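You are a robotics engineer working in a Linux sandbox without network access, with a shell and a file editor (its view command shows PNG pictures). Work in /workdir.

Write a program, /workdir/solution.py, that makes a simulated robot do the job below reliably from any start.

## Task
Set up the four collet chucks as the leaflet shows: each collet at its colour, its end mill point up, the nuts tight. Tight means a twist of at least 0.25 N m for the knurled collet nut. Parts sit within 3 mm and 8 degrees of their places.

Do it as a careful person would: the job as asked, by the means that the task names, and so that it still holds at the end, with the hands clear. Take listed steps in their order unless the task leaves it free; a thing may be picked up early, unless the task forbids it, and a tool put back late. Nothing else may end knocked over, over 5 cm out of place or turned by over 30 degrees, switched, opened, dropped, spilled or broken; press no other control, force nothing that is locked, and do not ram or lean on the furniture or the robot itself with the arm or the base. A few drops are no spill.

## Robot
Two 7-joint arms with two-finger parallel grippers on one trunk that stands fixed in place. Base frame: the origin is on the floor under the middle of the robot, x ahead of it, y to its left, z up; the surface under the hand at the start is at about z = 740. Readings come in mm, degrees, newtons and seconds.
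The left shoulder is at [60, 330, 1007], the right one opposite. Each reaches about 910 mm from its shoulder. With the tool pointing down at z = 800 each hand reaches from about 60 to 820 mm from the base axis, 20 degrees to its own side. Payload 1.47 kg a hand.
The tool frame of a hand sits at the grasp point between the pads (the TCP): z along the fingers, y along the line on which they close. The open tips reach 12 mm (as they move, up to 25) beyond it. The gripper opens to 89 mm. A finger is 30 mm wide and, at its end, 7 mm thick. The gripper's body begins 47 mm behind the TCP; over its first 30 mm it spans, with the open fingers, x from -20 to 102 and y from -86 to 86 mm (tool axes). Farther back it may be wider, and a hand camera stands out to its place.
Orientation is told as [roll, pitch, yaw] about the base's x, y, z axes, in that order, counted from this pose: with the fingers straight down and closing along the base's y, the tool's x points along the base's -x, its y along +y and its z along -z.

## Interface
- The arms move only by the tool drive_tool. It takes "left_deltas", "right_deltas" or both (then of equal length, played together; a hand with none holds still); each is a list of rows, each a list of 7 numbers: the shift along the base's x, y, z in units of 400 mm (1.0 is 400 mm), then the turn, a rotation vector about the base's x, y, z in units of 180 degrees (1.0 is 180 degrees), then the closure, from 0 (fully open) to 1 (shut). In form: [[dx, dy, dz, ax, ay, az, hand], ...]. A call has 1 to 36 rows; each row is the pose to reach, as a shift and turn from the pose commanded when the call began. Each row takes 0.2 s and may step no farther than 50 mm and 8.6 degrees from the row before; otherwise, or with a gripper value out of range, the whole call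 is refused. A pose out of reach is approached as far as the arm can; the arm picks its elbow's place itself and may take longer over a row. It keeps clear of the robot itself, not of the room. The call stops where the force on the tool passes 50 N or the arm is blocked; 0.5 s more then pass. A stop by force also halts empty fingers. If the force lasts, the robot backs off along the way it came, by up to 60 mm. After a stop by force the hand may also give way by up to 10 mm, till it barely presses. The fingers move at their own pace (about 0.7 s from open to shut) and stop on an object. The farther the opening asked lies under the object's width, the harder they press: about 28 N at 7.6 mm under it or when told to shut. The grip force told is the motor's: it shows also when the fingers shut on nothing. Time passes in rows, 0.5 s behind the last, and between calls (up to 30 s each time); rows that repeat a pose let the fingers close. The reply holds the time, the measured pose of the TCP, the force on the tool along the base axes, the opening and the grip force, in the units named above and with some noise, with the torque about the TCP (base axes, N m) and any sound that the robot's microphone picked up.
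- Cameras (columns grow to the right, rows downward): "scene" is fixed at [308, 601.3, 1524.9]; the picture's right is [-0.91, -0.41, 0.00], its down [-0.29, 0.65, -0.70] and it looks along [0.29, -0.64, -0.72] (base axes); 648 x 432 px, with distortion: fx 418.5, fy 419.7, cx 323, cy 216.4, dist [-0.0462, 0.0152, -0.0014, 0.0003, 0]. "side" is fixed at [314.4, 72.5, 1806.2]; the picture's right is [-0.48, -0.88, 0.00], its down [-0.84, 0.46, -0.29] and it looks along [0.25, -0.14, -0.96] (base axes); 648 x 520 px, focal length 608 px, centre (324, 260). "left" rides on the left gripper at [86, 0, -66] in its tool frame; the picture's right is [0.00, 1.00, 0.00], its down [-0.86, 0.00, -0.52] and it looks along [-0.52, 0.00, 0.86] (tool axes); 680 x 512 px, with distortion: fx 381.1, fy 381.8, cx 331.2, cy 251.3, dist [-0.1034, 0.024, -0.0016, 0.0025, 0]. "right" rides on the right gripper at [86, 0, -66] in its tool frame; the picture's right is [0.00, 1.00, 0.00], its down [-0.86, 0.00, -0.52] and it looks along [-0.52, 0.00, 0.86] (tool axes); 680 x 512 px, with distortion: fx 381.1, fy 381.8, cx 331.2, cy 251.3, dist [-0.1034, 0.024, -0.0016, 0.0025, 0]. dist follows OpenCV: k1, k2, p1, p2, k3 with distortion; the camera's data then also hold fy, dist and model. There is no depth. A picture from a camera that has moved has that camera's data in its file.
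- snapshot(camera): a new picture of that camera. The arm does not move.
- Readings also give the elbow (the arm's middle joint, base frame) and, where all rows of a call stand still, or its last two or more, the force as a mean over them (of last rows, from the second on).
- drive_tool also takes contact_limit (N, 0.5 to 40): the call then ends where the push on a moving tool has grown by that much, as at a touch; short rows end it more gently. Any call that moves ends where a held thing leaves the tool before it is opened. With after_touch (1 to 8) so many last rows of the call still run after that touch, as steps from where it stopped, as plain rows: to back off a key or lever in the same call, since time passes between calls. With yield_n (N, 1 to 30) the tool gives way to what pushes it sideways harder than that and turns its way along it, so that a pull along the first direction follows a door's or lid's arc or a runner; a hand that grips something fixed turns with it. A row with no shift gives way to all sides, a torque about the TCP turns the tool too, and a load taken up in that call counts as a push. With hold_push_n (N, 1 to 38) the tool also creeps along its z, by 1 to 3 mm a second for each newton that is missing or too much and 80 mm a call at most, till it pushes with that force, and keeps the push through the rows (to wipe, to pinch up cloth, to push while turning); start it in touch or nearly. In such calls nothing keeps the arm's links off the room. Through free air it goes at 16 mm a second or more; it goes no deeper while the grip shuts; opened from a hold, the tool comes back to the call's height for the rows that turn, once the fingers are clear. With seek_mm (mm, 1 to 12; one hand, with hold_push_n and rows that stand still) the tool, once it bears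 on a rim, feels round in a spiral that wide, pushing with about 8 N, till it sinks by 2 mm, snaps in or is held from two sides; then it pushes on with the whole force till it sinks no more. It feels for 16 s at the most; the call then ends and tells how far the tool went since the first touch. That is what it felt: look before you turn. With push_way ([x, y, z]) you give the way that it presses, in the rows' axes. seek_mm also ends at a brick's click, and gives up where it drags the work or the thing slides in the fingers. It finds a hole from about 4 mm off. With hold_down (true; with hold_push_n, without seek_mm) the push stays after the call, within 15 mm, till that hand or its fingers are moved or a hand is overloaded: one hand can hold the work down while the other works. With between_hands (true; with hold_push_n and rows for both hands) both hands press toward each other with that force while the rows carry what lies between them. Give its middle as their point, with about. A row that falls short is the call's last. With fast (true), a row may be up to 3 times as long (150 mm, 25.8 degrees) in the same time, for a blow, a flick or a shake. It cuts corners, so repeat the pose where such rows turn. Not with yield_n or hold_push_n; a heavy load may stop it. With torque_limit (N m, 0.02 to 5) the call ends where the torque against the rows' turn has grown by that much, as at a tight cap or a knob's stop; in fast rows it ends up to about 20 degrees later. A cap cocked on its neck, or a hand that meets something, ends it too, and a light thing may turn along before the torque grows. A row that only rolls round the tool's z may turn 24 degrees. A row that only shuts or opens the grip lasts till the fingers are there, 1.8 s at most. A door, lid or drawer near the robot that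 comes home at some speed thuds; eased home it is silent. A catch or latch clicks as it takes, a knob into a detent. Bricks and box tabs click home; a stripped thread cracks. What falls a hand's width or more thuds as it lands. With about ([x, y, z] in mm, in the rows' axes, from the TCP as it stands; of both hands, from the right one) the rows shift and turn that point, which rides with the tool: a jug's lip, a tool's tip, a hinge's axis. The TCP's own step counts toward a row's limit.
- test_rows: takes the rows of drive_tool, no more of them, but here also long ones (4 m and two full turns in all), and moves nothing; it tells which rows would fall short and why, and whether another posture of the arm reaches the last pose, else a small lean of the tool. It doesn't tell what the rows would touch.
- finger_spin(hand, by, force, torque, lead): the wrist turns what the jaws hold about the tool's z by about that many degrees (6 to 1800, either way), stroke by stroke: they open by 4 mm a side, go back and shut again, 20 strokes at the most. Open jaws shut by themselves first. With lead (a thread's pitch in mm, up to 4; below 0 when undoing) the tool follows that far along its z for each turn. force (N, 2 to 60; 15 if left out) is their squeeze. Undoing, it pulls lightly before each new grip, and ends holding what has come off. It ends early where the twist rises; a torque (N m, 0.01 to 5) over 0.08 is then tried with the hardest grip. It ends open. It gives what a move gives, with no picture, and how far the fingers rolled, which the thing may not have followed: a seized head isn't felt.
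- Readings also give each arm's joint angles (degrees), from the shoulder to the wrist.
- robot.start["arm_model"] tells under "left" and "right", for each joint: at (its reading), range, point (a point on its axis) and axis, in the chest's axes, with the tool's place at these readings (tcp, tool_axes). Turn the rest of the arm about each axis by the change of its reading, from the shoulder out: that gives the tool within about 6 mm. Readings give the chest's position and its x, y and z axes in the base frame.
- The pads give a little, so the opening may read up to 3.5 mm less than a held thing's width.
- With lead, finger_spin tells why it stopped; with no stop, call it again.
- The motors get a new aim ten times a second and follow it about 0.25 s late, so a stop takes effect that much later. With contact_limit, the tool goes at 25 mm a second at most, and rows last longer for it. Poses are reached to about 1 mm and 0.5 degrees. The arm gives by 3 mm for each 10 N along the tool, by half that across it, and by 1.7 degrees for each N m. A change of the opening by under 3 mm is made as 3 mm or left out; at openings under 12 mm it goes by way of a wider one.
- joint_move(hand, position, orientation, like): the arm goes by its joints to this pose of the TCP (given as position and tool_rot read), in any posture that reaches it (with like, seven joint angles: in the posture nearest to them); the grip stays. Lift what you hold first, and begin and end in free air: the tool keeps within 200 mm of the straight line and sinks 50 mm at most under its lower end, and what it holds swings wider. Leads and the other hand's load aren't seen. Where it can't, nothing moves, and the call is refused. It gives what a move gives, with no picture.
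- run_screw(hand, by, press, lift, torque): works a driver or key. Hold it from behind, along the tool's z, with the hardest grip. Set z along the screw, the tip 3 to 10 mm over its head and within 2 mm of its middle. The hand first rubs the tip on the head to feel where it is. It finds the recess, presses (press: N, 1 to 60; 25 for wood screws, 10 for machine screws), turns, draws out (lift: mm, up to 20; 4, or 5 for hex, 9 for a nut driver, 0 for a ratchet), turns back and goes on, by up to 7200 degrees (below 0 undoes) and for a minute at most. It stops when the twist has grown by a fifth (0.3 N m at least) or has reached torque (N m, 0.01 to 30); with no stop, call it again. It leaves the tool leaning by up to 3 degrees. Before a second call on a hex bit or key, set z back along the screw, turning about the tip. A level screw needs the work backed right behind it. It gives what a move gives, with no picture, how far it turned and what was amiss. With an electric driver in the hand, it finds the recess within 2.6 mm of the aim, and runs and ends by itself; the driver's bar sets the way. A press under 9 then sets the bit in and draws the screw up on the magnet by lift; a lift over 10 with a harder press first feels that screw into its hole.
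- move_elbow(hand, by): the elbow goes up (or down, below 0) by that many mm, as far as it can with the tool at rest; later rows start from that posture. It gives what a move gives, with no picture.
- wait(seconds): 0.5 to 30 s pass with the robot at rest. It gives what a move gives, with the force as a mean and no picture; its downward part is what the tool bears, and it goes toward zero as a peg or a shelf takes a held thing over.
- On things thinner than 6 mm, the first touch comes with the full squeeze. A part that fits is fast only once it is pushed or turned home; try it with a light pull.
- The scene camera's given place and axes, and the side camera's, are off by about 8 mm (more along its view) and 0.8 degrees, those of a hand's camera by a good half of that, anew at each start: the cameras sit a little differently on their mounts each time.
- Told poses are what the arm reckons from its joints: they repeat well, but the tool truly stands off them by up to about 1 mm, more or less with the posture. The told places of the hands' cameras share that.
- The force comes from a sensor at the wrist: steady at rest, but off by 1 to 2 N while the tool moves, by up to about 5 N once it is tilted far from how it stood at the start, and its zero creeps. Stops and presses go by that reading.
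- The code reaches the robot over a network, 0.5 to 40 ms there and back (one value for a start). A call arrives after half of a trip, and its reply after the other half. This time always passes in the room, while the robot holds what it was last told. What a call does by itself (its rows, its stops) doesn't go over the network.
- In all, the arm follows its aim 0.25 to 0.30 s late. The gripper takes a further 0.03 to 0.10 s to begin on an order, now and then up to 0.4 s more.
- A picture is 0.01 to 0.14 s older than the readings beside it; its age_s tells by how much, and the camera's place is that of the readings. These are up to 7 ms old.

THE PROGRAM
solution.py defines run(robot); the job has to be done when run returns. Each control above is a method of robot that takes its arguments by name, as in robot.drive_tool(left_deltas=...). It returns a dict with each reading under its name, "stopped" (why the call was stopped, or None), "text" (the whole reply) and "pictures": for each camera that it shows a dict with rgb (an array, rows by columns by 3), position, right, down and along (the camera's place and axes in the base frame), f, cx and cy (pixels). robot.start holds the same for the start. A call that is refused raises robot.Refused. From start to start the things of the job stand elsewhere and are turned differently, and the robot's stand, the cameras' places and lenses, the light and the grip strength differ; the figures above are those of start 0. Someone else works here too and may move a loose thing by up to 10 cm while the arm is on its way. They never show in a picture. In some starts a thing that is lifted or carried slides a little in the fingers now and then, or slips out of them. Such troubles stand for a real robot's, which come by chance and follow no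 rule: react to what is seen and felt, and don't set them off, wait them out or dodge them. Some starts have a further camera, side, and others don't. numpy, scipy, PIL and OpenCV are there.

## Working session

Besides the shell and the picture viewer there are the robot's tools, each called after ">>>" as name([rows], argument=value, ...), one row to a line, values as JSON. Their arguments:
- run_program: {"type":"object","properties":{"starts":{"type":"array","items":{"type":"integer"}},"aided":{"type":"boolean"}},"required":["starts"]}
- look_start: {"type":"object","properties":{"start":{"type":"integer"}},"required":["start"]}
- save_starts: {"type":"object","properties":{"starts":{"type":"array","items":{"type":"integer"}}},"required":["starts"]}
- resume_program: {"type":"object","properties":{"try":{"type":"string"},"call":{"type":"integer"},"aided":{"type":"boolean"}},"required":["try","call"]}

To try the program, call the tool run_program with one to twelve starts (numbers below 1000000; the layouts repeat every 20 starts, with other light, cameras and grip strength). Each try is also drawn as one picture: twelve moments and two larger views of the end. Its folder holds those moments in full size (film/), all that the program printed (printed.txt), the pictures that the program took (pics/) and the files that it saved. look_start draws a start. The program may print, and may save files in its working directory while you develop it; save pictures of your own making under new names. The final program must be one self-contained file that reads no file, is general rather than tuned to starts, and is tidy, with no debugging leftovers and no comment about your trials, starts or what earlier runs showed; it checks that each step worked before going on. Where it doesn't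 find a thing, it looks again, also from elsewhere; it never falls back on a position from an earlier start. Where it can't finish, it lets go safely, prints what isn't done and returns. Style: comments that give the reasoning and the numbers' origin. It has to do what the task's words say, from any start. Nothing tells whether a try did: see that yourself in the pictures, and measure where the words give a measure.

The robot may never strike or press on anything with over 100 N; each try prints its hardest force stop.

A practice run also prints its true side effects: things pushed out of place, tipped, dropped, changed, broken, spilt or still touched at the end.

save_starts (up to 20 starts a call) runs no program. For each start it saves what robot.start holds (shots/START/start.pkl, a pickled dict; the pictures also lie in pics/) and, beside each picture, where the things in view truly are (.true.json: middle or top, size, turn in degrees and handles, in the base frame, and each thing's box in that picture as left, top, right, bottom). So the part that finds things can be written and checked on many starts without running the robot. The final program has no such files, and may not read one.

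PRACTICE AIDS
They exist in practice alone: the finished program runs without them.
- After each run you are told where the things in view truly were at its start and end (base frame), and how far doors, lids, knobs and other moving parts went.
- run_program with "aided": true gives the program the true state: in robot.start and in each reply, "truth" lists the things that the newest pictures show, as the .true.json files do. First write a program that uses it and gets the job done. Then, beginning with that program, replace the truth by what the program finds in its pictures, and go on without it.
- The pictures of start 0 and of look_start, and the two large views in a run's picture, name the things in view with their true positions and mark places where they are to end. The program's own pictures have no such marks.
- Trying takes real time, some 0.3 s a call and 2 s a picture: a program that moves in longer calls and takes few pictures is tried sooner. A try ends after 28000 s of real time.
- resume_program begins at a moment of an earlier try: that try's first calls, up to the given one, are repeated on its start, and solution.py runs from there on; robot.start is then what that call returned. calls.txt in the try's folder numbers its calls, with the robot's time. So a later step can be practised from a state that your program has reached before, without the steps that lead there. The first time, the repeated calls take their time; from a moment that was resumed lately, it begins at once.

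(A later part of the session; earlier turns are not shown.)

```bash
cd /workdir; mkdir -p dev; cat > dev/list.py <<'E'
import json,glob,pickle,sys
for s in range(20):
    d=pickle.load(open(f'shots/{s}/start.pkl','rb'))
    print('==',s,[k for k in ('scene','side','left','right') if k in d or k in d.get('pictures',{})], d['left_position'],d['left_tool_rot'],d['right_position'],d['right_tool_rot'],d['chest position'])
    th={}
    for f in glob.glob(f'shots/{s}/pics/*.true.json'):
        for t in json.load(open(f))['things']:
            th[(t['name'],tuple(t['centre']))]=t
    for k in sorted(th):
        t=th[k]; print('   ',t['name'],t['centre'],t['size'],t['yaw'],t['tilt'],t['foot_top_z'], {a:b for a,b in t.items() if a not in('name','centre','size','yaw','tilt','foot_top_z','box')} or '')
E
python3 dev/list.py
```

```text
== 0 ['scene', 'side', 'left', 'right'] [386.5, 63.2, 1095.6] [-0.1, 0.0, 0.0] [365.5, -365.7, 1107.0] [0.0, 0.0, -0.1] [0.1, -0.2, 1007.0]
    blue collet [587.0, -314.0, 763.0] [25.0, 25.0, 34.0] 90.0 0 [746.0, 780.0] 
    collet chuck [465.0, 300.0, 792.0] [46.0, 43.0, 104.0] -55.0 0 [740.0, 844.0] 
    collet chuck [530.0, 360.0, 808.0] [46.0, 43.0, 104.0] 90.0 0 [756.0, 860.0] 
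    collet chuck [610.0, 280.0, 808.0] [46.0, 43.0, 104.0] 90.0 0 [756.0, 860.0] 
    collet chuck [610.0, 360.0, 808.0] [46.0, 43.0, 104.0] 180.0 0 [756.0, 860.0] 
    eight millimetre end mill [647.0, -178.0, 777.0] [8.0, 8.0, 63.0] 90.0 0 [746.0, 809.0] 
    green collet [587.0, -178.0, 763.0] [25.0, 25.0, 34.0] 90.0 0 [746.0, 780.0] 
    knurled collet nut [473.0, -320.0, 759.0] [42.0, 42.0, 22.0] 59.0 26 [736.0, 782.0] 
    knurled collet nut [521.0, -246.0, 767.0] [42.0, 42.0, 22.0] 90.0 0 [756.0, 778.0] 
    knurled collet nut [521.0, -178.0, 767.0] [42.0, 42.0, 22.0] 90.0 0 [756.0, 778.0] 
    red collet [587.0, -246.0, 763.0] [25.0, 25.0, 34.0] 90.0 0 [746.0, 780.0] 
    setting block [551.0, 27.0, 774.0] [304.0, 110.0, 68.0] -52.0 0 [740.0, 808.0] 
    six millimetre end mill [647.0, -314.0, 774.0] [6.0, 6.0, 57.0] 90.0 0 [746.0, 803.0] 
    ten millimetre end mill [647.0, -382.0, 782.0] [10.0, 10.0, 72.0] 90.0 0 [746.0, 818.0] 
    twelve millimetre end mill [647.0, -246.0, 787.0] [12.0, 12.0, 83.0] 90.0 0 [746.0, 829.0] 
    yellow collet [718.0, -431.0, 757.0] [25.0, 25.0, 34.0] 86.0 0 [740.0, 774.0] 
== 1 ['scene', 'side', 'left', 'right'] [446.5, 122.0, 1013.9] [0.0, 0.0, 0.1] [396.2, -239.2, 1085.3] [0.0, 0.0, 0.1] [-0.0, 0.0, 1007.2]
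    blue collet [644.0, -258.0, 763.0] [25.0, 25.0, 34.0] 90.0 0 [746.0, 780.0] 
    collet chuck [511.0, 335.0, 792.0] [46.0, 43.0, 104.0] -80.0 0 [740.0, 844.0] 
    collet chuck [580.0, 410.0, 808.0] [46.0, 43.0, 104.0] 90.0 0 [756.0, 860.0] 
    collet chuck [660.0, 330.0, 808.0] [46.0, 43.0, 104.0] 90.0 0 [756.0, 860.0] 
    collet chuck [660.0, 410.0, 808.0] [46.0, 43.0, 104.0] -180.0 0 [756.0, 860.0] 
    eight millimetre end mill [703.0, -121.0, 777.0] [8.0, 8.0, 63.0] 90.0 0 [746.0, 809.0] 
    green collet [643.0, -122.0, 763.0] [25.0, 25.0, 34.0] 90.0 0 [746.0, 780.0] 
    knurled collet nut [503.0, -231.0, 751.0] [42.0, 42.0, 22.0] 149.0 0 [740.0, 762.0] 
    knurled collet nut [577.0, -122.0, 767.0] [42.0, 42.0, 22.0] 90.0 0 [756.0, 778.0] 
    knurled collet nut [578.0, -190.0, 767.0] [42.0, 42.0, 22.0] 90.0 0 [756.0, 778.0] 
    red collet [644.0, -190.0, 763.0] [25.0, 25.0, 34.0] 90.0 0 [746.0, 780.0] 
    setting block [577.0, 85.0, 774.0] [304.0, 110.0, 68.0] -62.0 0 [740.0, 808.0] 
    six millimetre end mill [704.0, -257.0, 774.0] [6.0, 6.0, 57.0] 90.0 0 [746.0, 803.0] 
    ten millimetre end mill [705.0, -325.0, 782.0] [10.0, 10.0, 72.0] 90.0 0 [746.0, 818.0] 
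    twelve millimetre end mill [704.0, -189.0, 787.0] [12.0, 12.0, 83.0] 90.0 0 [746.0, 829.0] 
    yellow collet [629.0, -408.0, 757.0] [25.0, 25.0, 34.0] -39.0 0 [740.0, 774.0] 
== 2 ['scene', 'side', 'left', 'right'] [461.2, -36.9, 1041.5] [0.0, 0.0, 0.0] [454.4, -464.7, 1008.0] [-0.1, -0.1, 0.1] [-0.1, 0.1, 1007.0]
    blue collet [637.0, -414.0, 763.0] [25.0, 25.0, 34.0] 90.0 0 [746.0, 780.0] 
    collet chuck [473.0, 210.0, 792.0] [46.0, 43.0, 104.0] 106.0 0 [740.0, 844.0] 
    collet chuck [579.0, 255.0, 808.0] [46.0, 43.0, 104.0] 93.0 0 [756.0, 860.0] 
    collet chuck [659.0, 259.0, 808.0] [46.0, 43.0, 104.0] -177.0 0 [756.0, 860.0] 
    collet chuck [664.0, 179.0, 808.0] [46.0, 43.0, 104.0] 93.0 0 [756.0, 860.0] 
    eight millimetre end mill [697.0, -278.0, 777.0] [8.0, 8.0, 63.0] 90.0 0 [746.0, 809.0] 
    green collet [637.0, -278.0, 763.0] [25.0, 25.0, 34.0] 90.0 0 [746.0, 780.0] 
    knurled collet nut [491.0, -407.0, 751.0] [42.0, 42.0, 22.0] -171.0 0 [740.0, 762.0] 
    knurled collet nut [578.0, -354.0, 767.0] [42.0, 42.0, 22.0] -92.0 0 [756.0, 778.0] 
    knurled collet nut [580.0, -253.0, 767.0] [42.0, 42.0, 22.0] -162.0 0 [756.0, 778.0] 
    red collet [637.0, -346.0, 763.0] [25.0, 25.0, 34.0] 90.0 0 [746.0, 780.0] 
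    setting block [593.0, -4.0, 774.0] [304.0, 110.0, 68.0] -12.0 0 [740.0, 808.0] 
    six millimetre end mill [697.0, -414.0, 774.0] [6.0, 6.0, 57.0] 90.0 0 [746.0, 803.0] 
    ten millimetre end mill [697.0, -482.0, 782.0] [10.0, 10.0, 72.0] 90.0 0 [746.0, 818.0] 
    twelve millimetre end mill [697.0, -346.0, 787.0] [12.0, 12.0, 83.0] 90.0 0 [746.0, 829.0] 
    yellow collet [746.0, -557.0, 757.0] [25.0, 25.0, 34.0] -171.0 0 [740.0, 774.0] 
== 3 ['scene', 'side', 'left', 'right'] [459.7, 54.6, 1002.7] [0.0, 0.0, 0.0] [409.2, -303.9, 1050.8] [0.1, 0.0, 0.1] [-0.1, 0.3, 1006.8]
    blue collet [645.0, -258.0, 763.0] [25.0, 25.0, 34.0] 91.0 0 [746.0, 780.0] 
    collet chuck [512.0, 304.0, 792.0] [46.0, 43.0, 104.0] 25.0 0 [740.0, 844.0] 
    collet chuck [562.0, 413.0, 808.0] [46.0, 43.0, 104.0] 99.0 0 [756.0, 860.0] 
    collet chuck [641.0, 425.0, 808.0] [46.0, 43.0, 104.0] -171.0 0 [756.0, 860.0] 
    collet chuck [653.0, 346.0, 808.0] [46.0, 43.0, 104.0] 99.0 0 [756.0, 860.0] 
    eight millimetre end mill [703.0, -121.0, 777.0] [8.0, 8.0, 63.0] 91.0 0 [746.0, 809.0] 
    green collet [643.0, -122.0, 763.0] [25.0, 25.0, 34.0] 91.0 0 [746.0, 780.0] 
    knurled collet nut [523.0, -294.0, 751.0] [42.0, 42.0, 22.0] 167.0 0 [740.0, 762.0] 
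    knurled collet nut [577.0, -122.0, 767.0] [42.0, 42.0, 22.0] 91.0 0 [756.0, 778.0] 
    knurled collet nut [578.0, -190.0, 767.0] [42.0, 42.0, 22.0] 91.0 0 [756.0, 778.0] 
    red collet [644.0, -190.0, 763.0] [25.0, 25.0, 34.0] 91.0 0 [746.0, 780.0] 
    setting block [609.0, 77.0, 774.0] [304.0, 110.0, 68.0] -27.0 0 [740.0, 808.0] 
    six millimetre end mill [705.0, -257.0, 774.0] [6.0, 6.0, 57.0] 91.0 0 [746.0, 803.0] 
    ten millimetre end mill [706.0, -325.0, 782.0] [10.0, 10.0, 72.0] 91.0 0 [746.0, 818.0] 
    twelve millimetre end mill [704.0, -189.0, 787.0] [12.0, 12.0, 83.0] 91.0 0 [746.0, 829.0] 
    yellow collet [666.0, -453.0, 757.0] [25.0, 25.0, 34.0] -61.0 0 [740.0, 774.0] 
== 4 ['scene', 'side', 'left', 'right'] [389.2, 44.7, 1085.6] [-0.1, 0.0, 0.1] [428.9, -253.5, 1091.2] [0.3, 0.0, -0.2] [-0.1, -0.1, 1006.9]
    blue collet [637.0, -264.0, 763.0] [25.0, 25.0, 34.0] 90.0 0 [746.0, 780.0] 
    collet chuck [476.0, 355.0, 792.0] [46.0, 43.0, 104.0] -43.0 0 [740.0, 844.0] 
    collet chuck [580.0, 410.0, 808.0] [46.0, 43.0, 104.0] 90.0 0 [756.0, 860.0] 
    collet chuck [660.0, 330.0, 808.0] [46.0, 43.0, 104.0] 90.0 0 [756.0, 860.0] 
    collet chuck [660.0, 410.0, 808.0] [46.0, 43.0, 104.0] 180.0 0 [756.0, 860.0] 
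    eight millimetre end mill [697.0, -128.0, 777.0] [8.0, 8.0, 63.0] 90.0 0 [746.0, 809.0] 
    green collet [637.0, -128.0, 763.0] [25.0, 25.0, 34.0] 90.0 0 [746.0, 780.0] 
    knurled collet nut [480.0, -186.0, 751.0] [42.0, 42.0, 22.0] -69.0 180 [740.0, 762.0] 
    knurled collet nut [567.0, -281.0, 767.0] [42.0, 42.0, 22.0] -87.0 0 [756.0, 778.0] 
    knurled collet nut [571.0, -128.0, 767.0] [42.0, 42.0, 22.0] 90.0 0 [756.0, 778.0] 
    red collet [637.0, -196.0, 763.0] [25.0, 25.0, 34.0] 90.0 0 [746.0, 780.0] 
    setting block [564.0, 112.0, 774.0] [304.0, 110.0, 68.0] -137.0 0 [740.0, 808.0] 
    six millimetre end mill [697.0, -264.0, 774.0] [6.0, 6.0, 57.0] 90.0 0 [746.0, 803.0] 
    ten millimetre end mill [697.0, -332.0, 782.0] [10.0, 10.0, 72.0] 90.0 0 [746.0, 818.0] 
    twelve millimetre end mill [697.0, -196.0, 787.0] [12.0, 12.0, 83.0] 90.0 0 [746.0, 829.0] 
    yellow collet [736.0, -435.0, 757.0] [25.0, 25.0, 34.0] 101.0 0 [740.0, 774.0] 
== 5 ['scene', 'side', 'left', 'right'] [389.9, -37.6, 1050.6] [0.0, 0.0, 0.1] [396.6, -404.6, 1090.5] [0.0, 0.1, 0.1] [0.2, -0.1, 1006.8]
    blue collet [637.0, -414.0, 763.0] [25.0, 25.0, 34.0] 90.0 0 [746.0, 780.0] 
    collet chuck [479.0, 141.0, 792.0] [46.0, 43.0, 104.0] 127.0 0 [740.0, 844.0] 
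    collet chuck [579.0, 243.0, 808.0] [46.0, 43.0, 104.0] 88.0 0 [756.0, 860.0] 
    collet chuck [656.0, 159.0, 808.0] [46.0, 43.0, 104.0] 88.0 0 [756.0, 860.0] 
    collet chuck [659.0, 239.0, 808.0] [46.0, 43.0, 104.0] 178.0 0 [756.0, 860.0] 
    eight millimetre end mill [697.0, -278.0, 777.0] [8.0, 8.0, 63.0] 90.0 0 [746.0, 809.0] 
    green collet [637.0, -278.0, 763.0] [25.0, 25.0, 34.0] 90.0 0 [746.0, 780.0] 
    knurled collet nut [494.0, -408.0, 751.0] [42.0, 42.0, 22.0] 48.0 0 [740.0, 762.0] 
    knurled collet nut [571.0, -346.0, 767.0] [42.0, 42.0, 22.0] 90.0 0 [756.0, 778.0] 
    knurled collet nut [571.0, -278.0, 767.0] [42.0, 42.0, 22.0] 90.0 0 [756.0, 778.0] 
    red collet [637.0, -346.0, 763.0] [25.0, 25.0, 34.0] 90.0 0 [746.0, 780.0] 
    setting block [567.0, -40.0, 774.0] [304.0, 110.0, 68.0] -16.0 0 [740.0, 808.0] 
    six millimetre end mill [697.0, -414.0, 774.0] [6.0, 6.0, 57.0] 90.0 0 [746.0, 803.0] 
    ten millimetre end mill [697.0, -482.0, 782.0] [10.0, 10.0, 72.0] 90.0 0 [746.0, 818.0] 
    twelve millimetre end mill [697.0, -346.0, 787.0] [12.0, 12.0, 83.0] 90.0 0 [746.0, 829.0] 
    yellow collet [688.0, -575.0, 757.0] [25.0, 25.0, 34.0] -34.0 0 [740.0, 774.0] 
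== 6 ['scene', 'side', 'left', 'right'] [450.7, 106.6, 1001.8] [0.0, -0.1, 0.0] [424.9, -332.6, 1033.5] [0.1, 0.0, 0.0] [-0.1, 0.0, 1007.0]
    blue collet [687.0, -264.0, 763.0] [25.0, 25.0, 34.0] 90.0 0 [746.0, 780.0] 
    collet chuck [555.0, 347.0, 792.0] [46.0, 43.0, 104.0] 113.0 0 [740.0, 844.0] 
    collet chuck [630.0, 410.0, 808.0] [46.0, 43.0, 104.0] 90.0 0 [756.0, 860.0] 
    collet chuck [710.0, 330.0, 808.0] [46.0, 43.0, 104.0] 90.0 0 [756.0, 860.0] 
    collet chuck [710.0, 410.0, 808.0] [46.0, 43.0, 104.0] 180.0 0 [756.0, 860.0] 
    eight millimetre end mill [747.0, -128.0, 777.0] [8.0, 8.0, 63.0] 90.0 0 [746.0, 809.0] 
    green collet [687.0, -128.0, 763.0] [25.0, 25.0, 34.0] 90.0 0 [746.0, 780.0] 
    knurled collet nut [546.0, -262.0, 751.0] [42.0, 42.0, 22.0] 96.0 0 [740.0, 762.0] 
    knurled collet nut [621.0, -196.0, 767.0] [42.0, 42.0, 22.0] 90.0 0 [756.0, 778.0] 
    knurled collet nut [621.0, -128.0, 767.0] [42.0, 42.0, 22.0] 90.0 0 [756.0, 778.0] 
    red collet [687.0, -196.0, 763.0] [25.0, 25.0, 34.0] 90.0 0 [746.0, 780.0] 
    setting block [645.0, 131.0, 774.0] [304.0, 110.0, 68.0] -29.0 0 [740.0, 808.0] 
    six millimetre end mill [747.0, -264.0, 774.0] [6.0, 6.0, 57.0] 90.0 0 [746.0, 803.0] 
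    ten millimetre end mill [747.0, -332.0, 782.0] [10.0, 10.0, 72.0] 90.0 0 [746.0, 818.0] 
    twelve millimetre end mill [747.0, -196.0, 787.0] [12.0, 12.0, 83.0] 90.0 0 [746.0, 829.0] 
    yellow collet [646.0, -415.0, 757.0] [25.0, 25.0, 34.0] 122.0 0 [740.0, 774.0] 
== 7 ['scene', 'side', 'left', 'right'] [459.1, 56.4, 1047.0] [0.1, 0.0, -0.1] [362.8, -391.8, 1085.1] [0.0, 0.0, 0.0] [0.1, 0.1, 1006.9]
    blue collet [637.0, -364.0, 763.0] [25.0, 25.0, 34.0] 90.0 0 [746.0, 780.0] 
    collet chuck [499.0, 258.0, 792.0] [46.0, 43.0, 104.0] -130.0 0 [740.0, 844.0] 
    collet chuck [580.0, 310.0, 808.0] [46.0, 43.0, 104.0] 90.0 0 [756.0, 860.0] 
    collet chuck [660.0, 230.0, 808.0] [46.0, 43.0, 104.0] 90.0 0 [756.0, 860.0] 
    collet chuck [660.0, 310.0, 808.0] [46.0, 43.0, 104.0] -180.0 0 [756.0, 860.0] 
    eight millimetre end mill [697.0, -228.0, 777.0] [8.0, 8.0, 63.0] 90.0 0 [746.0, 809.0] 
    green collet [637.0, -228.0, 763.0] [25.0, 25.0, 34.0] 90.0 0 [746.0, 780.0] 
    knurled collet nut [527.0, -367.0, 760.0] [42.0, 42.0, 22.0] -65.0 31 [736.0, 784.0] 
    knurled collet nut [571.0, -296.0, 767.0] [42.0, 42.0, 22.0] 90.0 0 [756.0, 778.0] 
    knurled collet nut [571.0, -228.0, 767.0] [42.0, 42.0, 22.0] 90.0 0 [756.0, 778.0] 
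    red collet [637.0, -296.0, 763.0] [25.0, 25.0, 34.0] 90.0 0 [746.0, 780.0] 
    setting block [601.0, 29.0, 774.0] [304.0, 110.0, 68.0] -140.0 0 [740.0, 808.0] 
    six millimetre end mill [697.0, -364.0, 774.0] [6.0, 6.0, 57.0] 90.0 0 [746.0, 803.0] 
    ten millimetre end mill [697.0, -432.0, 782.0] [10.0, 10.0, 72.0] 90.0 0 [746.0, 818.0] 
    twelve millimetre end mill [697.0, -296.0, 787.0] [12.0, 12.0, 83.0] 90.0 0 [746.0, 829.0] 
    yellow collet [761.0, -504.0, 757.0] [25.0, 25.0, 34.0] -94.0 0 [740.0, 774.0] 
== 8 ['scene', 'side', 'left', 'right'] [441.3, 140.5, 1058.8] [0.0, -0.1, 0.0] [439.8, -303.1, 1053.3] [0.0, 0.0, 0.0] [0.3, 0.1, 1007.1]
    blue collet [635.0, -255.0, 763.0] [25.0, 25.0, 34.0] 91.0 0 [746.0, 780.0] 
    collet chuck [488.0, 355.0, 792.0] [46.0, 43.0, 104.0] 79.0 0 [740.0, 844.0] 
    collet chuck [573.0, 429.0, 808.0] [46.0, 43.0, 104.0] 92.0 0 [756.0, 860.0] 
    collet chuck [652.0, 431.0, 808.0] [46.0, 43.0, 104.0] -178.0 0 [756.0, 860.0] 
    collet chuck [655.0, 352.0, 808.0] [46.0, 43.0, 104.0] 92.0 0 [756.0, 860.0] 
    eight millimetre end mill [692.0, -118.0, 777.0] [8.0, 8.0, 63.0] 91.0 0 [746.0, 809.0] 
    green collet [632.0, -119.0, 763.0] [25.0, 25.0, 34.0] 91.0 0 [746.0, 780.0] 
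    knurled collet nut [547.0, -225.0, 767.0] [42.0, 42.0, 22.0] -150.0 0 [756.0, 778.0] 
    knurled collet nut [569.0, -290.0, 767.0] [42.0, 42.0, 22.0] 2.0 0 [756.0, 778.0] 
    knurled collet nut [575.0, -119.0, 767.0] [42.0, 42.0, 22.0] -151.0 0 [756.0, 778.0] 
    red collet [634.0, -187.0, 763.0] [25.0, 25.0, 34.0] 91.0 0 [746.0, 780.0] 
    setting block [558.0, 158.0, 774.0] [304.0, 110.0, 68.0] 18.0 0 [740.0, 808.0] 
    six millimetre end mill [695.0, -254.0, 774.0] [6.0, 6.0, 57.0] 91.0 0 [746.0, 803.0] 
    ten millimetre end mill [697.0, -322.0, 782.0] [10.0, 10.0, 72.0] 91.0 0 [746.0, 818.0] 
    twelve millimetre end mill [693.0, -186.0, 787.0] [12.0, 12.0, 83.0] 91.0 0 [746.0, 829.0] 
    yellow collet [637.0, -323.0, 763.0] [25.0, 25.0, 34.0] 91.0 0 [746.0, 780.0] 
== 9 ['scene', 'side', 'left', 'right'] [389.9, 37.3, 1081.4] [0.0, 0.0, 0.0] [421.1, -365.1, 1107.3] [0.0, 0.0, 0.0] [-0.1, 0.0, 1007.0]
    blue collet [637.0, -264.0, 763.0] [25.0, 25.0, 34.0] 90.0 0 [746.0, 780.0] 
    collet chuck [485.0, 351.0, 792.0] [46.0, 43.0, 104.0] 139.0 0 [740.0, 844.0] 
    collet chuck [578.0, 402.0, 808.0] [46.0, 43.0, 104.0] 87.0 0 [756.0, 860.0] 
    collet chuck [654.0, 318.0, 808.0] [46.0, 43.0, 104.0] 87.0 0 [756.0, 860.0] 
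    collet chuck [658.0, 398.0, 808.0] [46.0, 43.0, 104.0] 177.0 0 [756.0, 860.0] 
    eight millimetre end mill [697.0, -128.0, 777.0] [8.0, 8.0, 63.0] 90.0 0 [746.0, 809.0] 
    green collet [637.0, -128.0, 763.0] [25.0, 25.0, 34.0] 90.0 0 [746.0, 780.0] 
    knurled collet nut [571.0, -264.0, 767.0] [42.0, 42.0, 22.0] 90.0 0 [756.0, 778.0] 
    knurled collet nut [571.0, -196.0, 767.0] [42.0, 42.0, 22.0] 90.0 0 [756.0, 778.0] 
    knurled collet nut [571.0, -128.0, 767.0] [42.0, 42.0, 22.0] 90.0 0 [756.0, 778.0] 
    red collet [637.0, -196.0, 763.0] [25.0, 25.0, 34.0] 90.0 0 [746.0, 780.0] 
    setting block [604.0, 92.0, 774.0] [304.0, 110.0, 68.0] -154.0 0 [740.0, 808.0] 
    six millimetre end mill [697.0, -264.0, 774.0] [6.0, 6.0, 57.0] 90.0 0 [746.0, 803.0] 
    ten millimetre end mill [697.0, -332.0, 782.0] [10.0, 10.0, 72.0] 90.0 0 [746.0, 818.0] 
< truncated lines 169-173 >
...let chuck [507.0, 260.0, 808.0] [46.0, 43.0, 104.0] -180.0 0 [756.0, 860.0] 
    collet chuck [507.0, 340.0, 808.0] [46.0, 43.0, 104.0] 90.0 0 [756.0, 860.0] 
    collet chuck [587.0, 341.0, 808.0] [46.0, 43.0, 104.0] -180.0 0 [756.0, 860.0] 
    collet chuck [654.0, 155.0, 792.0] [46.0, 43.0, 104.0] 96.0 0 [740.0, 844.0] 
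    eight millimetre end mill [647.0, -228.0, 777.0] [8.0, 8.0, 63.0] 90.0 0 [746.0, 809.0] 
    green collet [587.0, -228.0, 763.0] [25.0, 25.0, 34.0] 90.0 0 [746.0, 780.0] 
    knurled collet nut [437.0, -399.0, 751.0] [42.0, 42.0, 22.0] 3.0 0 [740.0, 762.0] 
    knurled collet nut [521.0, -296.0, 767.0] [42.0, 42.0, 22.0] 90.0 0 [756.0, 778.0] 
    knurled collet nut [521.0, -228.0, 767.0] [42.0, 42.0, 22.0] 90.0 0 [756.0, 778.0] 
    red collet [587.0, -296.0, 763.0] [25.0, 25.0, 34.0] 90.0 0 [746.0, 780.0] 
    setting block [561.0, 6.0, 774.0] [304.0, 110.0, 68.0] 15.0 0 [740.0, 808.0] 
    six millimetre end mill [647.0, -364.0, 774.0] [6.0, 6.0, 57.0] 90.0 0 [746.0, 803.0] 
    ten millimetre end mill [647.0, -432.0, 782.0] [10.0, 10.0, 72.0] 90.0 0 [746.0, 818.0] 
    twelve millimetre end mill [647.0, -296.0, 787.0] [12.0, 12.0, 83.0] 90.0 0 [746.0, 829.0] 
    yellow collet [665.0, -506.0, 757.0] [25.0, 25.0, 34.0] -164.0 0 [740.0, 774.0] 
== 11 ['scene', 'side', 'left', 'right'] [458.3, -62.6, 1023.6] [0.0, 0.0, 0.0] [433.0, -433.4, 1083.0] [-0.1, 0.0, 0.3] [0.0, -0.0, 1007.0]
    blue collet [637.0, -414.0, 763.0] [25.0, 25.0, 34.0] 90.0 0 [746.0, 780.0] 
    collet chuck [477.0, 236.0, 792.0] [46.0, 43.0, 104.0] -143.0 0 [740.0, 844.0] 
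    collet chuck [579.0, 263.0, 808.0] [46.0, 43.0, 104.0] 90.0 0 [756.0, 860.0] 
    collet chuck [659.0, 183.0, 808.0] [46.0, 43.0, 104.0] 90.0 0 [756.0, 860.0] 
    collet chuck [659.0, 263.0, 808.0] [46.0, 43.0, 104.0] -180.0 0 [756.0, 860.0] 
    eight millimetre end mill [697.0, -278.0, 777.0] [8.0, 8.0, 63.0] 90.0 0 [746.0, 809.0] 
    green collet [637.0, -278.0, 763.0] [25.0, 25.0, 34.0] 90.0 0 [746.0, 780.0] 
    knurled collet nut [509.0, -365.0, 751.0] [42.0, 42.0, 22.0] 25.0 0 [740.0, 762.0] 
    knurled collet nut [571.0, -346.0, 767.0] [42.0, 42.0, 22.0] 90.0 0 [756.0, 778.0] 
    knurled collet nut [571.0, -278.0, 767.0] [42.0, 42.0, 22.0] 90.0 0 [756.0, 778.0] 
    red collet [637.0, -346.0, 763.0] [25.0, 25.0, 34.0] 90.0 0 [746.0, 780.0] 
    setting block [601.0, -143.0, 774.0] [304.0, 110.0, 68.0] 3.0 0 [740.0, 808.0] 
    six millimetre end mill [697.0, -414.0, 774.0] [6.0, 6.0, 57.0] 90.0 0 [746.0, 803.0] 
    ten millimetre end mill [697.0, -482.0, 782.0] [10.0, 10.0, 72.0] 90.0 0 [746.0, 818.0] 
    twelve millimetre end mill [697.0, -346.0, 787.0] [12.0, 12.0, 83.0] 90.0 0 [746.0, 829.0] 
    yellow collet [777.0, -396.0, 757.0] [25.0, 25.0, 34.0] -108.0 0 [740.0, 774.0] 
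== 12 ['scene', 'side', 'left', 'right'] [453.2, 99.3, 1048.6] [0.0, -0.1, 0.0] [391.1, -297.0, 1106.4] [0.0, 0.0, 0.0] [-0.0, -0.1, 1006.9]
    blue collet [637.0, -264.0, 763.0] [25.0, 25.0, 34.0] 90.0 0 [746.0, 780.0] 
    collet chuck [506.0, 315.0, 763.0] [46.0, 43.0, 104.0] -75.0 90 [733.0, 793.0] 
    collet chuck [571.0, 425.0, 808.0] [46.0, 43.0, 104.0] 95.0 0 [756.0, 860.0] 
    collet chuck [651.0, 433.0, 808.0] [46.0, 43.0, 104.0] -175.0 0 [756.0, 860.0] 
    collet chuck [658.0, 353.0, 808.0] [46.0, 43.0, 104.0] 95.0 0 [756.0, 860.0] 
    eight millimetre end mill [697.0, -128.0, 777.0] [8.0, 8.0, 63.0] 90.0 0 [746.0, 809.0] 
    green collet [637.0, -128.0, 763.0] [25.0, 25.0, 34.0] 90.0 0 [746.0, 780.0] 
    knurled collet nut [553.0, -285.0, 767.0] [42.0, 42.0, 22.0] -74.0 0 [756.0, 778.0] 
    knurled collet nut [570.0, -210.0, 767.0] [42.0, 42.0, 22.0] -101.0 0 [756.0, 778.0] 
    knurled collet nut [571.0, -128.0, 767.0] [42.0, 42.0, 22.0] 90.0 0 [756.0, 778.0] 
    red collet [637.0, -196.0, 763.0] [25.0, 25.0, 34.0] 90.0 0 [746.0, 780.0] 
    setting block [586.0, 91.0, 774.0] [304.0, 110.0, 68.0] 10.0 0 [740.0, 808.0] 
    six millimetre end mill [697.0, -264.0, 774.0] [6.0, 6.0, 57.0] 90.0 0 [746.0, 803.0] 
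    ten millimetre end mill [697.0, -332.0, 782.0] [10.0, 10.0, 72.0] 90.0 0 [746.0, 818.0] 
    twelve millimetre end mill [697.0, -196.0, 787.0] [12.0, 12.0, 83.0] 90.0 0 [746.0, 829.0] 
    yellow collet [771.0, -371.0, 757.0] [25.0, 25.0, 34.0] 120.0 0 [740.0, 774.0] 
== 13 ['scene', 'side', 'left', 'right'] [462.4, 24.4, 1032.4] [0.0, 0.0, 0.0] [447.5, -456.9, 1018.7] [0.0, -0.1, 0.1] [-0.0, 0.1, 1007.0]
    blue collet [587.0, -314.0, 763.0] [25.0, 25.0, 34.0] 90.0 0 [746.0, 780.0] 
    collet chuck [443.0, 331.0, 792.0] [46.0, 43.0, 104.0] -178.0 0 [740.0, 844.0] 
    collet chuck [528.0, 381.0, 808.0] [46.0, 43.0, 104.0] 87.0 0 [756.0, 860.0] 
    collet chuck [605.0, 298.0, 808.0] [46.0, 43.0, 104.0] 87.0 0 [756.0, 860.0] 
    collet chuck [608.0, 378.0, 808.0] [46.0, 43.0, 104.0] 177.0 0 [756.0, 860.0] 
    eight millimetre end mill [647.0, -178.0, 777.0] [8.0, 8.0, 63.0] 90.0 0 [746.0, 809.0] 
    green collet [583.0, -132.0, 757.0] [25.0, 25.0, 34.0] -112.0 0 [740.0, 774.0] 
    knurled collet nut [492.0, -333.0, 767.0] [42.0, 42.0, 22.0] 34.0 0 [756.0, 778.0] 
    knurled collet nut [521.0, -246.0, 767.0] [42.0, 42.0, 22.0] 90.0 0 [756.0, 778.0] 
    knurled collet nut [521.0, -178.0, 767.0] [42.0, 42.0, 22.0] 90.0 0 [756.0, 778.0] 
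    red collet [587.0, -246.0, 763.0] [25.0, 25.0, 34.0] 90.0 0 [746.0, 780.0] 
    setting block [511.0, -25.0, 774.0] [304.0, 110.0, 68.0] 6.0 0 [740.0, 808.0] 
    six millimetre end mill [647.0, -314.0, 774.0] [6.0, 6.0, 57.0] 90.0 0 [746.0, 803.0] 
    ten millimetre end mill [647.0, -382.0, 782.0] [10.0, 10.0, 72.0] 90.0 0 [746.0, 818.0] 
    twelve millimetre end mill [647.0, -246.0, 787.0] [12.0, 12.0, 83.0] 90.0 0 [746.0, 829.0] 
    yellow collet [641.0, -443.0, 757.0] [25.0, 25.0, 34.0] -69.0 0 [740.0, 774.0] 
== 14 ['scene', 'side', 'left', 'right'] [459.5, 54.4, 979.9] [0.0, 0.0, 0.0] [416.3, -360.4, 1036.0] [0.0, 0.0, 0.0] [-0.1, -0.0, 1007.2]
    blue collet [630.0, -310.0, 763.0] [25.0, 25.0, 34.0] 87.0 0 [746.0, 780.0] 
    collet chuck [560.0, 361.0, 808.0] [46.0, 43.0, 104.0] 98.0 0 [756.0, 860.0] 
    collet chuck [572.0, 282.0, 808.0] [46.0, 43.0, 104.0] -172.0 0 [756.0, 860.0] 
    collet chuck [640.0, 373.0, 808.0] [46.0, 43.0, 104.0] -172.0 0 [756.0, 860.0] 
    collet chuck [651.0, 293.0, 808.0] [46.0, 43.0, 104.0] 98.0 0 [756.0, 860.0] 
    eight millimetre end mill [698.0, -178.0, 777.0] [8.0, 8.0, 63.0] 87.0 0 [746.0, 809.0] 
    green collet [638.0, -174.0, 763.0] [25.0, 25.0, 34.0] 87.0 0 [746.0, 780.0] 
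    knurled collet nut [518.0, -302.0, 760.0] [42.0, 42.0, 22.0] 74.0 30 [737.0, 782.0] 
    knurled collet nut [572.0, -170.0, 767.0] [42.0, 42.0, 22.0] 87.0 0 [756.0, 778.0] 
    knurled collet nut [577.0, -231.0, 767.0] [42.0, 42.0, 22.0] -85.0 0 [756.0, 778.0] 
    red collet [634.0, -242.0, 763.0] [25.0, 25.0, 34.0] 87.0 0 [746.0, 780.0] 
    setting block [597.0, 43.0, 774.0] [304.0, 110.0, 68.0] -78.0 0 [740.0, 808.0] 
    six millimetre end mill [690.0, -314.0, 774.0] [6.0, 6.0, 57.0] 87.0 0 [746.0, 803.0] 
    ten millimetre end mill [686.0, -381.0, 782.0] [10.0, 10.0, 72.0] 87.0 0 [746.0, 818.0] 
    twelve millimetre end mill [694.0, -246.0, 787.0] [12.0, 12.0, 83.0] 87.0 0 [746.0, 829.0] 
    yellow collet [725.0, -451.0, 757.0] [25.0, 25.0, 34.0] -105.0 0 [740.0, 774.0] 
== 15 ['scene', 'side', 'left', 'right'] [503.6, 95.1, 1032.7] [0.0, 0.0, 0.1] [370.7, -278.1, 1072.6] [0.1, -0.1, 0.0] [-0.1, -0.2, 1007.0]
    blue collet [637.0, -264.0, 763.0] [25.0, 25.0, 34.0] 90.0 0 [746.0, 780.0] 
    collet chuck [506.0, 288.0, 792.0] [46.0, 43.0, 104.0] 132.0 0 [740.0, 844.0] 
    collet chuck [580.0, 410.0, 808.0] [46.0, 43.0, 104.0] 90.0 0 [756.0, 860.0] 
    collet chuck [660.0, 330.0, 808.0] [46.0, 43.0, 104.0] 90.0 0 [756.0, 860.0] 
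    collet chuck [660.0, 410.0, 808.0] [46.0, 43.0, 104.0] -180.0 0 [756.0, 860.0] 
    eight millimetre end mill [697.0, -128.0, 777.0] [8.0, 8.0, 63.0] 90.0 0 [746.0, 809.0] 
    green collet [637.0, -128.0, 763.0] [25.0, 25.0, 34.0] 90.0 0 [746.0, 780.0] 
    knurled collet nut [498.0, -285.0, 751.0] [42.0, 42.0, 22.0] -120.0 0 [740.0, 762.0] 
    knurled collet nut [571.0, -196.0, 767.0] [42.0, 42.0, 22.0] 90.0 0 [756.0, 778.0] 
    knurled collet nut [571.0, -128.0, 767.0] [42.0, 42.0, 22.0] 90.0 0 [756.0, 778.0] 
    red collet [637.0, -196.0, 763.0] [25.0, 25.0, 34.0] 90.0 0 [746.0, 780.0] 
    setting block [668.0, 117.0, 774.0] [304.0, 110.0, 68.0] 88.0 0 [740.0, 808.0] 
    six millimetre end mill [697.0, -264.0, 774.0] [6.0, 6.0, 57.0] 90.0 0 [746.0, 803.0] 
    ten millimetre end mill [697.0, -332.0, 782.0] [10.0, 10.0, 72.0] 90.0 0 [746.0, 818.0] 
    twelve millimetre end mill [697.0, -196.0, 787.0] [12.0, 12.0, 83.0] 90.0 0 [746.0, 829.0] 
    yellow collet [613.0, -423.0, 757.0] [25.0, 25.0, 34.0] 117.0 0 [740.0, 774.0] 
== 16 ['scene', 'side', 'left', 'right'] [462.6, 7.2, 1065.6] [0.0, 0.0, 0.0] [419.9, -359.0, 1074.2] [0.0, 0.0, 0.0] [-0.1, 0.0, 1007.0]
    blue collet [587.0, -364.0, 763.0] [25.0, 25.0, 34.0] 90.0 0 [746.0, 780.0] 
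    collet chuck [361.0, 219.0, 763.0] [46.0, 43.0, 104.0] 84.0 90 [733.0, 793.0] 
    collet chuck [520.0, 320.0, 808.0] [46.0, 43.0, 104.0] 87.0 0 [756.0, 860.0] 
    collet chuck [597.0, 237.0, 808.0] [46.0, 43.0, 104.0] 87.0 0 [756.0, 860.0] 
    collet chuck [600.0, 317.0, 808.0] [46.0, 43.0, 104.0] 177.0 0 [756.0, 860.0] 
    eight millimetre end mill [647.0, -228.0, 777.0] [8.0, 8.0, 63.0] 90.0 0 [746.0, 809.0] 
    green collet [587.0, -228.0, 763.0] [25.0, 25.0, 34.0] 90.0 0 [746.0, 780.0] 
    knurled collet nut [453.0, -393.0, 751.0] [42.0, 42.0, 22.0] 163.0 0 [740.0, 762.0] 
    knurled collet nut [521.0, -296.0, 767.0] [42.0, 42.0, 22.0] 90.0 0 [756.0, 778.0] 
    knurled collet nut [521.0, -228.0, 767.0] [42.0, 42.0, 22.0] 90.0 0 [756.0, 778.0] 
    red collet [587.0, -296.0, 763.0] [25.0, 25.0, 34.0] 90.0 0 [746.0, 780.0] 
    setting block [508.0, 36.0, 774.0] [304.0, 110.0, 68.0] -171.0 0 [740.0, 808.0] 
    six millimetre end mill [647.0, -364.0, 774.0] [6.0, 6.0, 57.0] 90.0 0 [746.0, 803.0] 
    ten millimetre end mill [647.0, -432.0, 782.0] [10.0, 10.0, 72.0] 90.0 0 [746.0, 818.0] 
    twelve millimetre end mill [647.0, -296.0, 787.0] [12.0, 12.0, 83.0] 90.0 0 [746.0, 829.0] 
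    yellow collet [720.0, -456.0, 757.0] [25.0, 25.0, 34.0] -169.0 0 [740.0, 774.0] 
== 17 ['scene', 'side', 'left', 'right'] [461.2, -39.5, 980.0] [0.0, 0.0, 0.0] [375.4, -396.6, 1094.2] [-0.1, -0.1, 0.0] [-0.1, -0.2, 1006.8]
    blue collet [587.0, -364.0, 763.0] [25.0, 25.0, 34.0] 90.0 0 [746.0, 780.0] 
    collet chuck [516.0, 298.0, 808.0] [46.0, 43.0, 104.0] 94.0 0 [756.0, 860.0] 
    collet chuck [521.0, 218.0, 808.0] [46.0, 43.0, 104.0] -176.0 0 [756.0, 860.0] 
    collet chuck [595.0, 303.0, 808.0] [46.0, 43.0, 104.0] -176.0 0 [756.0, 860.0] 
    collet chuck [601.0, 223.0, 808.0] [46.0, 43.0, 104.0] 94.0 0 [756.0, 860.0] 
    eight millimetre end mill [647.0, -228.0, 777.0] [8.0, 8.0, 63.0] 90.0 0 [746.0, 809.0] 
    green collet [587.0, -228.0, 763.0] [25.0, 25.0, 34.0] 90.0 0 [746.0, 780.0] 
    knurled collet nut [456.0, -378.0, 751.0] [42.0, 42.0, 22.0] 170.0 0 [740.0, 762.0] 
    knurled collet nut [521.0, -296.0, 767.0] [42.0, 42.0, 22.0] 90.0 0 [756.0, 778.0] 
    knurled collet nut [521.0, -228.0, 767.0] [42.0, 42.0, 22.0] 90.0 0 [756.0, 778.0] 
    red collet [587.0, -296.0, 763.0] [25.0, 25.0, 34.0] 90.0 0 [746.0, 780.0] 
    setting block [514.0, 4.0, 774.0] [304.0, 110.0, 68.0] 48.0 0 [740.0, 808.0] 
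    six millimetre end mill [647.0, -364.0, 774.0] [6.0, 6.0, 57.0] 90.0 0 [746.0, 803.0] 
    ten millimetre end mill [647.0, -432.0, 782.0] [10.0, 10.0, 72.0] 90.0 0 [746.0, 818.0] 
    twelve millimetre end mill [647.0, -296.0, 787.0] [12.0, 12.0, 83.0] 90.0 0 [746.0, 829.0] 
    yellow collet [587.0, -432.0, 763.0] [25.0, 25.0, 34.0] 90.0 0 [746.0, 780.0] 
== 18 ['scene', 'side', 'left', 'right'] [462.6, 17.0, 1098.7] [0.0, 0.0, 0.1] [411.1, -451.5, 1067.5] [-0.1, 0.0, 0.2] [-0.1, 0.0, 1006.8]
    blue collet [636.0, -402.0, 763.0] [25.0, 25.0, 34.0] 89.0 0 [746.0, 780.0] 
    collet chuck [562.0, 254.0, 808.0] [46.0, 43.0, 104.0] 92.0 0 [756.0, 860.0] 
    collet chuck [565.0, 174.0, 808.0] [46.0, 43.0, 104.0] -178.0 0 [756.0, 860.0] 
    collet chuck [642.0, 257.0, 808.0] [46.0, 43.0, 104.0] -178.0 0 [756.0, 860.0] 
    collet chuck [709.0, 39.0, 763.0] [46.0, 43.0, 104.0] -172.0 90 [733.0, 793.0] 
    eight millimetre end mill [700.0, -267.0, 777.0] [8.0, 8.0, 63.0] 89.0 0 [746.0, 809.0] 
    green collet [658.0, -224.0, 757.0] [25.0, 25.0, 34.0] -134.0 0 [740.0, 774.0] 
    knurled collet nut [490.0, -392.0, 751.0] [42.0, 42.0, 22.0] 59.0 0 [740.0, 762.0] 
    knurled collet nut [572.0, -332.0, 767.0] [42.0, 42.0, 22.0] 89.0 0 [756.0, 778.0] 
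    knurled collet nut [586.0, -244.0, 767.0] [42.0, 42.0, 22.0] -25.0 0 [756.0, 778.0] 
    red collet [638.0, -334.0, 763.0] [25.0, 25.0, 34.0] 89.0 0 [746.0, 780.0] 
    setting block [569.0, -74.0, 774.0] [304.0, 110.0, 68.0] -6.0 0 [740.0, 808.0] 
    six millimetre end mill [696.0, -403.0, 774.0] [6.0, 6.0, 57.0] 89.0 0 [746.0, 803.0] 
    ten millimetre end mill [695.0, -471.0, 782.0] [10.0, 10.0, 72.0] 89.0 0 [746.0, 818.0] 
    twelve millimetre end mill [698.0, -335.0, 787.0] [12.0, 12.0, 83.0] 89.0 0 [746.0, 829.0] 
    yellow collet [635.0, -470.0, 763.0] [25.0, 25.0, 34.0] 89.0 0 [746.0, 780.0] 
== 19 ['scene', 'side', 'left', 'right'] [462.6, -3.9, 1109.2] [0.0, 0.0, 0.0] [374.6, -271.7, 1090.5] [0.0, 0.0, 0.0] [-0.0, -0.1, 1007.0]
    blue collet [635.0, -309.0, 763.0] [25.0, 25.0, 34.0] 88.0 0 [746.0, 780.0] 
    collet chuck [496.0, 307.0, 792.0] [46.0, 43.0, 104.0] 11.0 0 [740.0, 844.0] 
    collet chuck [580.0, 360.0, 808.0] [46.0, 43.0, 104.0] 90.0 0 [756.0, 860.0] 
    collet chuck [660.0, 280.0, 808.0] [46.0, 43.0, 104.0] 90.0 0 [756.0, 860.0] 
    collet chuck [660.0, 360.0, 808.0] [46.0, 43.0, 104.0] -180.0 0 [756.0, 860.0] 
    eight millimetre end mill [699.0, -175.0, 777.0] [8.0, 8.0, 63.0] 88.0 0 [746.0, 809.0] 
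    green collet [639.0, -173.0, 763.0] [25.0, 25.0, 34.0] 88.0 0 [746.0, 780.0] 
    knurled collet nut [509.0, -340.0, 751.0] [42.0, 42.0, 22.0] 101.0 0 [740.0, 762.0] 
    knurled collet nut [558.0, -278.0, 767.0] [42.0, 42.0, 22.0] -81.0 0 [756.0, 778.0] 
    knurled collet nut [573.0, -171.0, 767.0] [42.0, 42.0, 22.0] 88.0 0 [756.0, 778.0] 
    red collet [637.0, -241.0, 763.0] [25.0, 25.0, 34.0] 88.0 0 [746.0, 780.0] 
    setting block [606.0, -3.0, 774.0] [304.0, 110.0, 68.0] -4.0 0 [740.0, 808.0] 
    six millimetre end mill [694.0, -311.0, 774.0] [6.0, 6.0, 57.0] 88.0 0 [746.0, 803.0] 
    ten millimetre end mill [692.0, -379.0, 782.0] [10.0, 10.0, 72.0] 88.0 0 [746.0, 818.0] 
    twelve millimetre end mill [697.0, -243.0, 787.0] [12.0, 12.0, 83.0] 88.0 0 [746.0, 829.0] 
    yellow collet [680.0, -456.0, 757.0] [25.0, 25.0, 34.0] -83.0 0 [740.0, 774.0] 
```

```bash
cd /workdir; cat > dev/mont.py <<'E'
import cv2,numpy as np,sys
for g in range(5):
    rows=[]
    for s in range(4*g,4*g+4):
        ims=[]
        for c in ('right','left','side'):
            im=cv2.imread(f'shots/{s}/pics/000_{c}.png')
            im=cv2.resize(im,(640,482),interpolation=cv2.INTER_AREA)
            cv2.putText(im,f'{s} {c}',(5,20),0,0.7,(0,255,255),2)
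            ims.append(im)
        rows.append(np.hstack(ims))
    cv2.imwrite(f'dev/m{g}.png',np.vstack(rows))
E
python3 dev/mont.py
```

```text
(no output)
```

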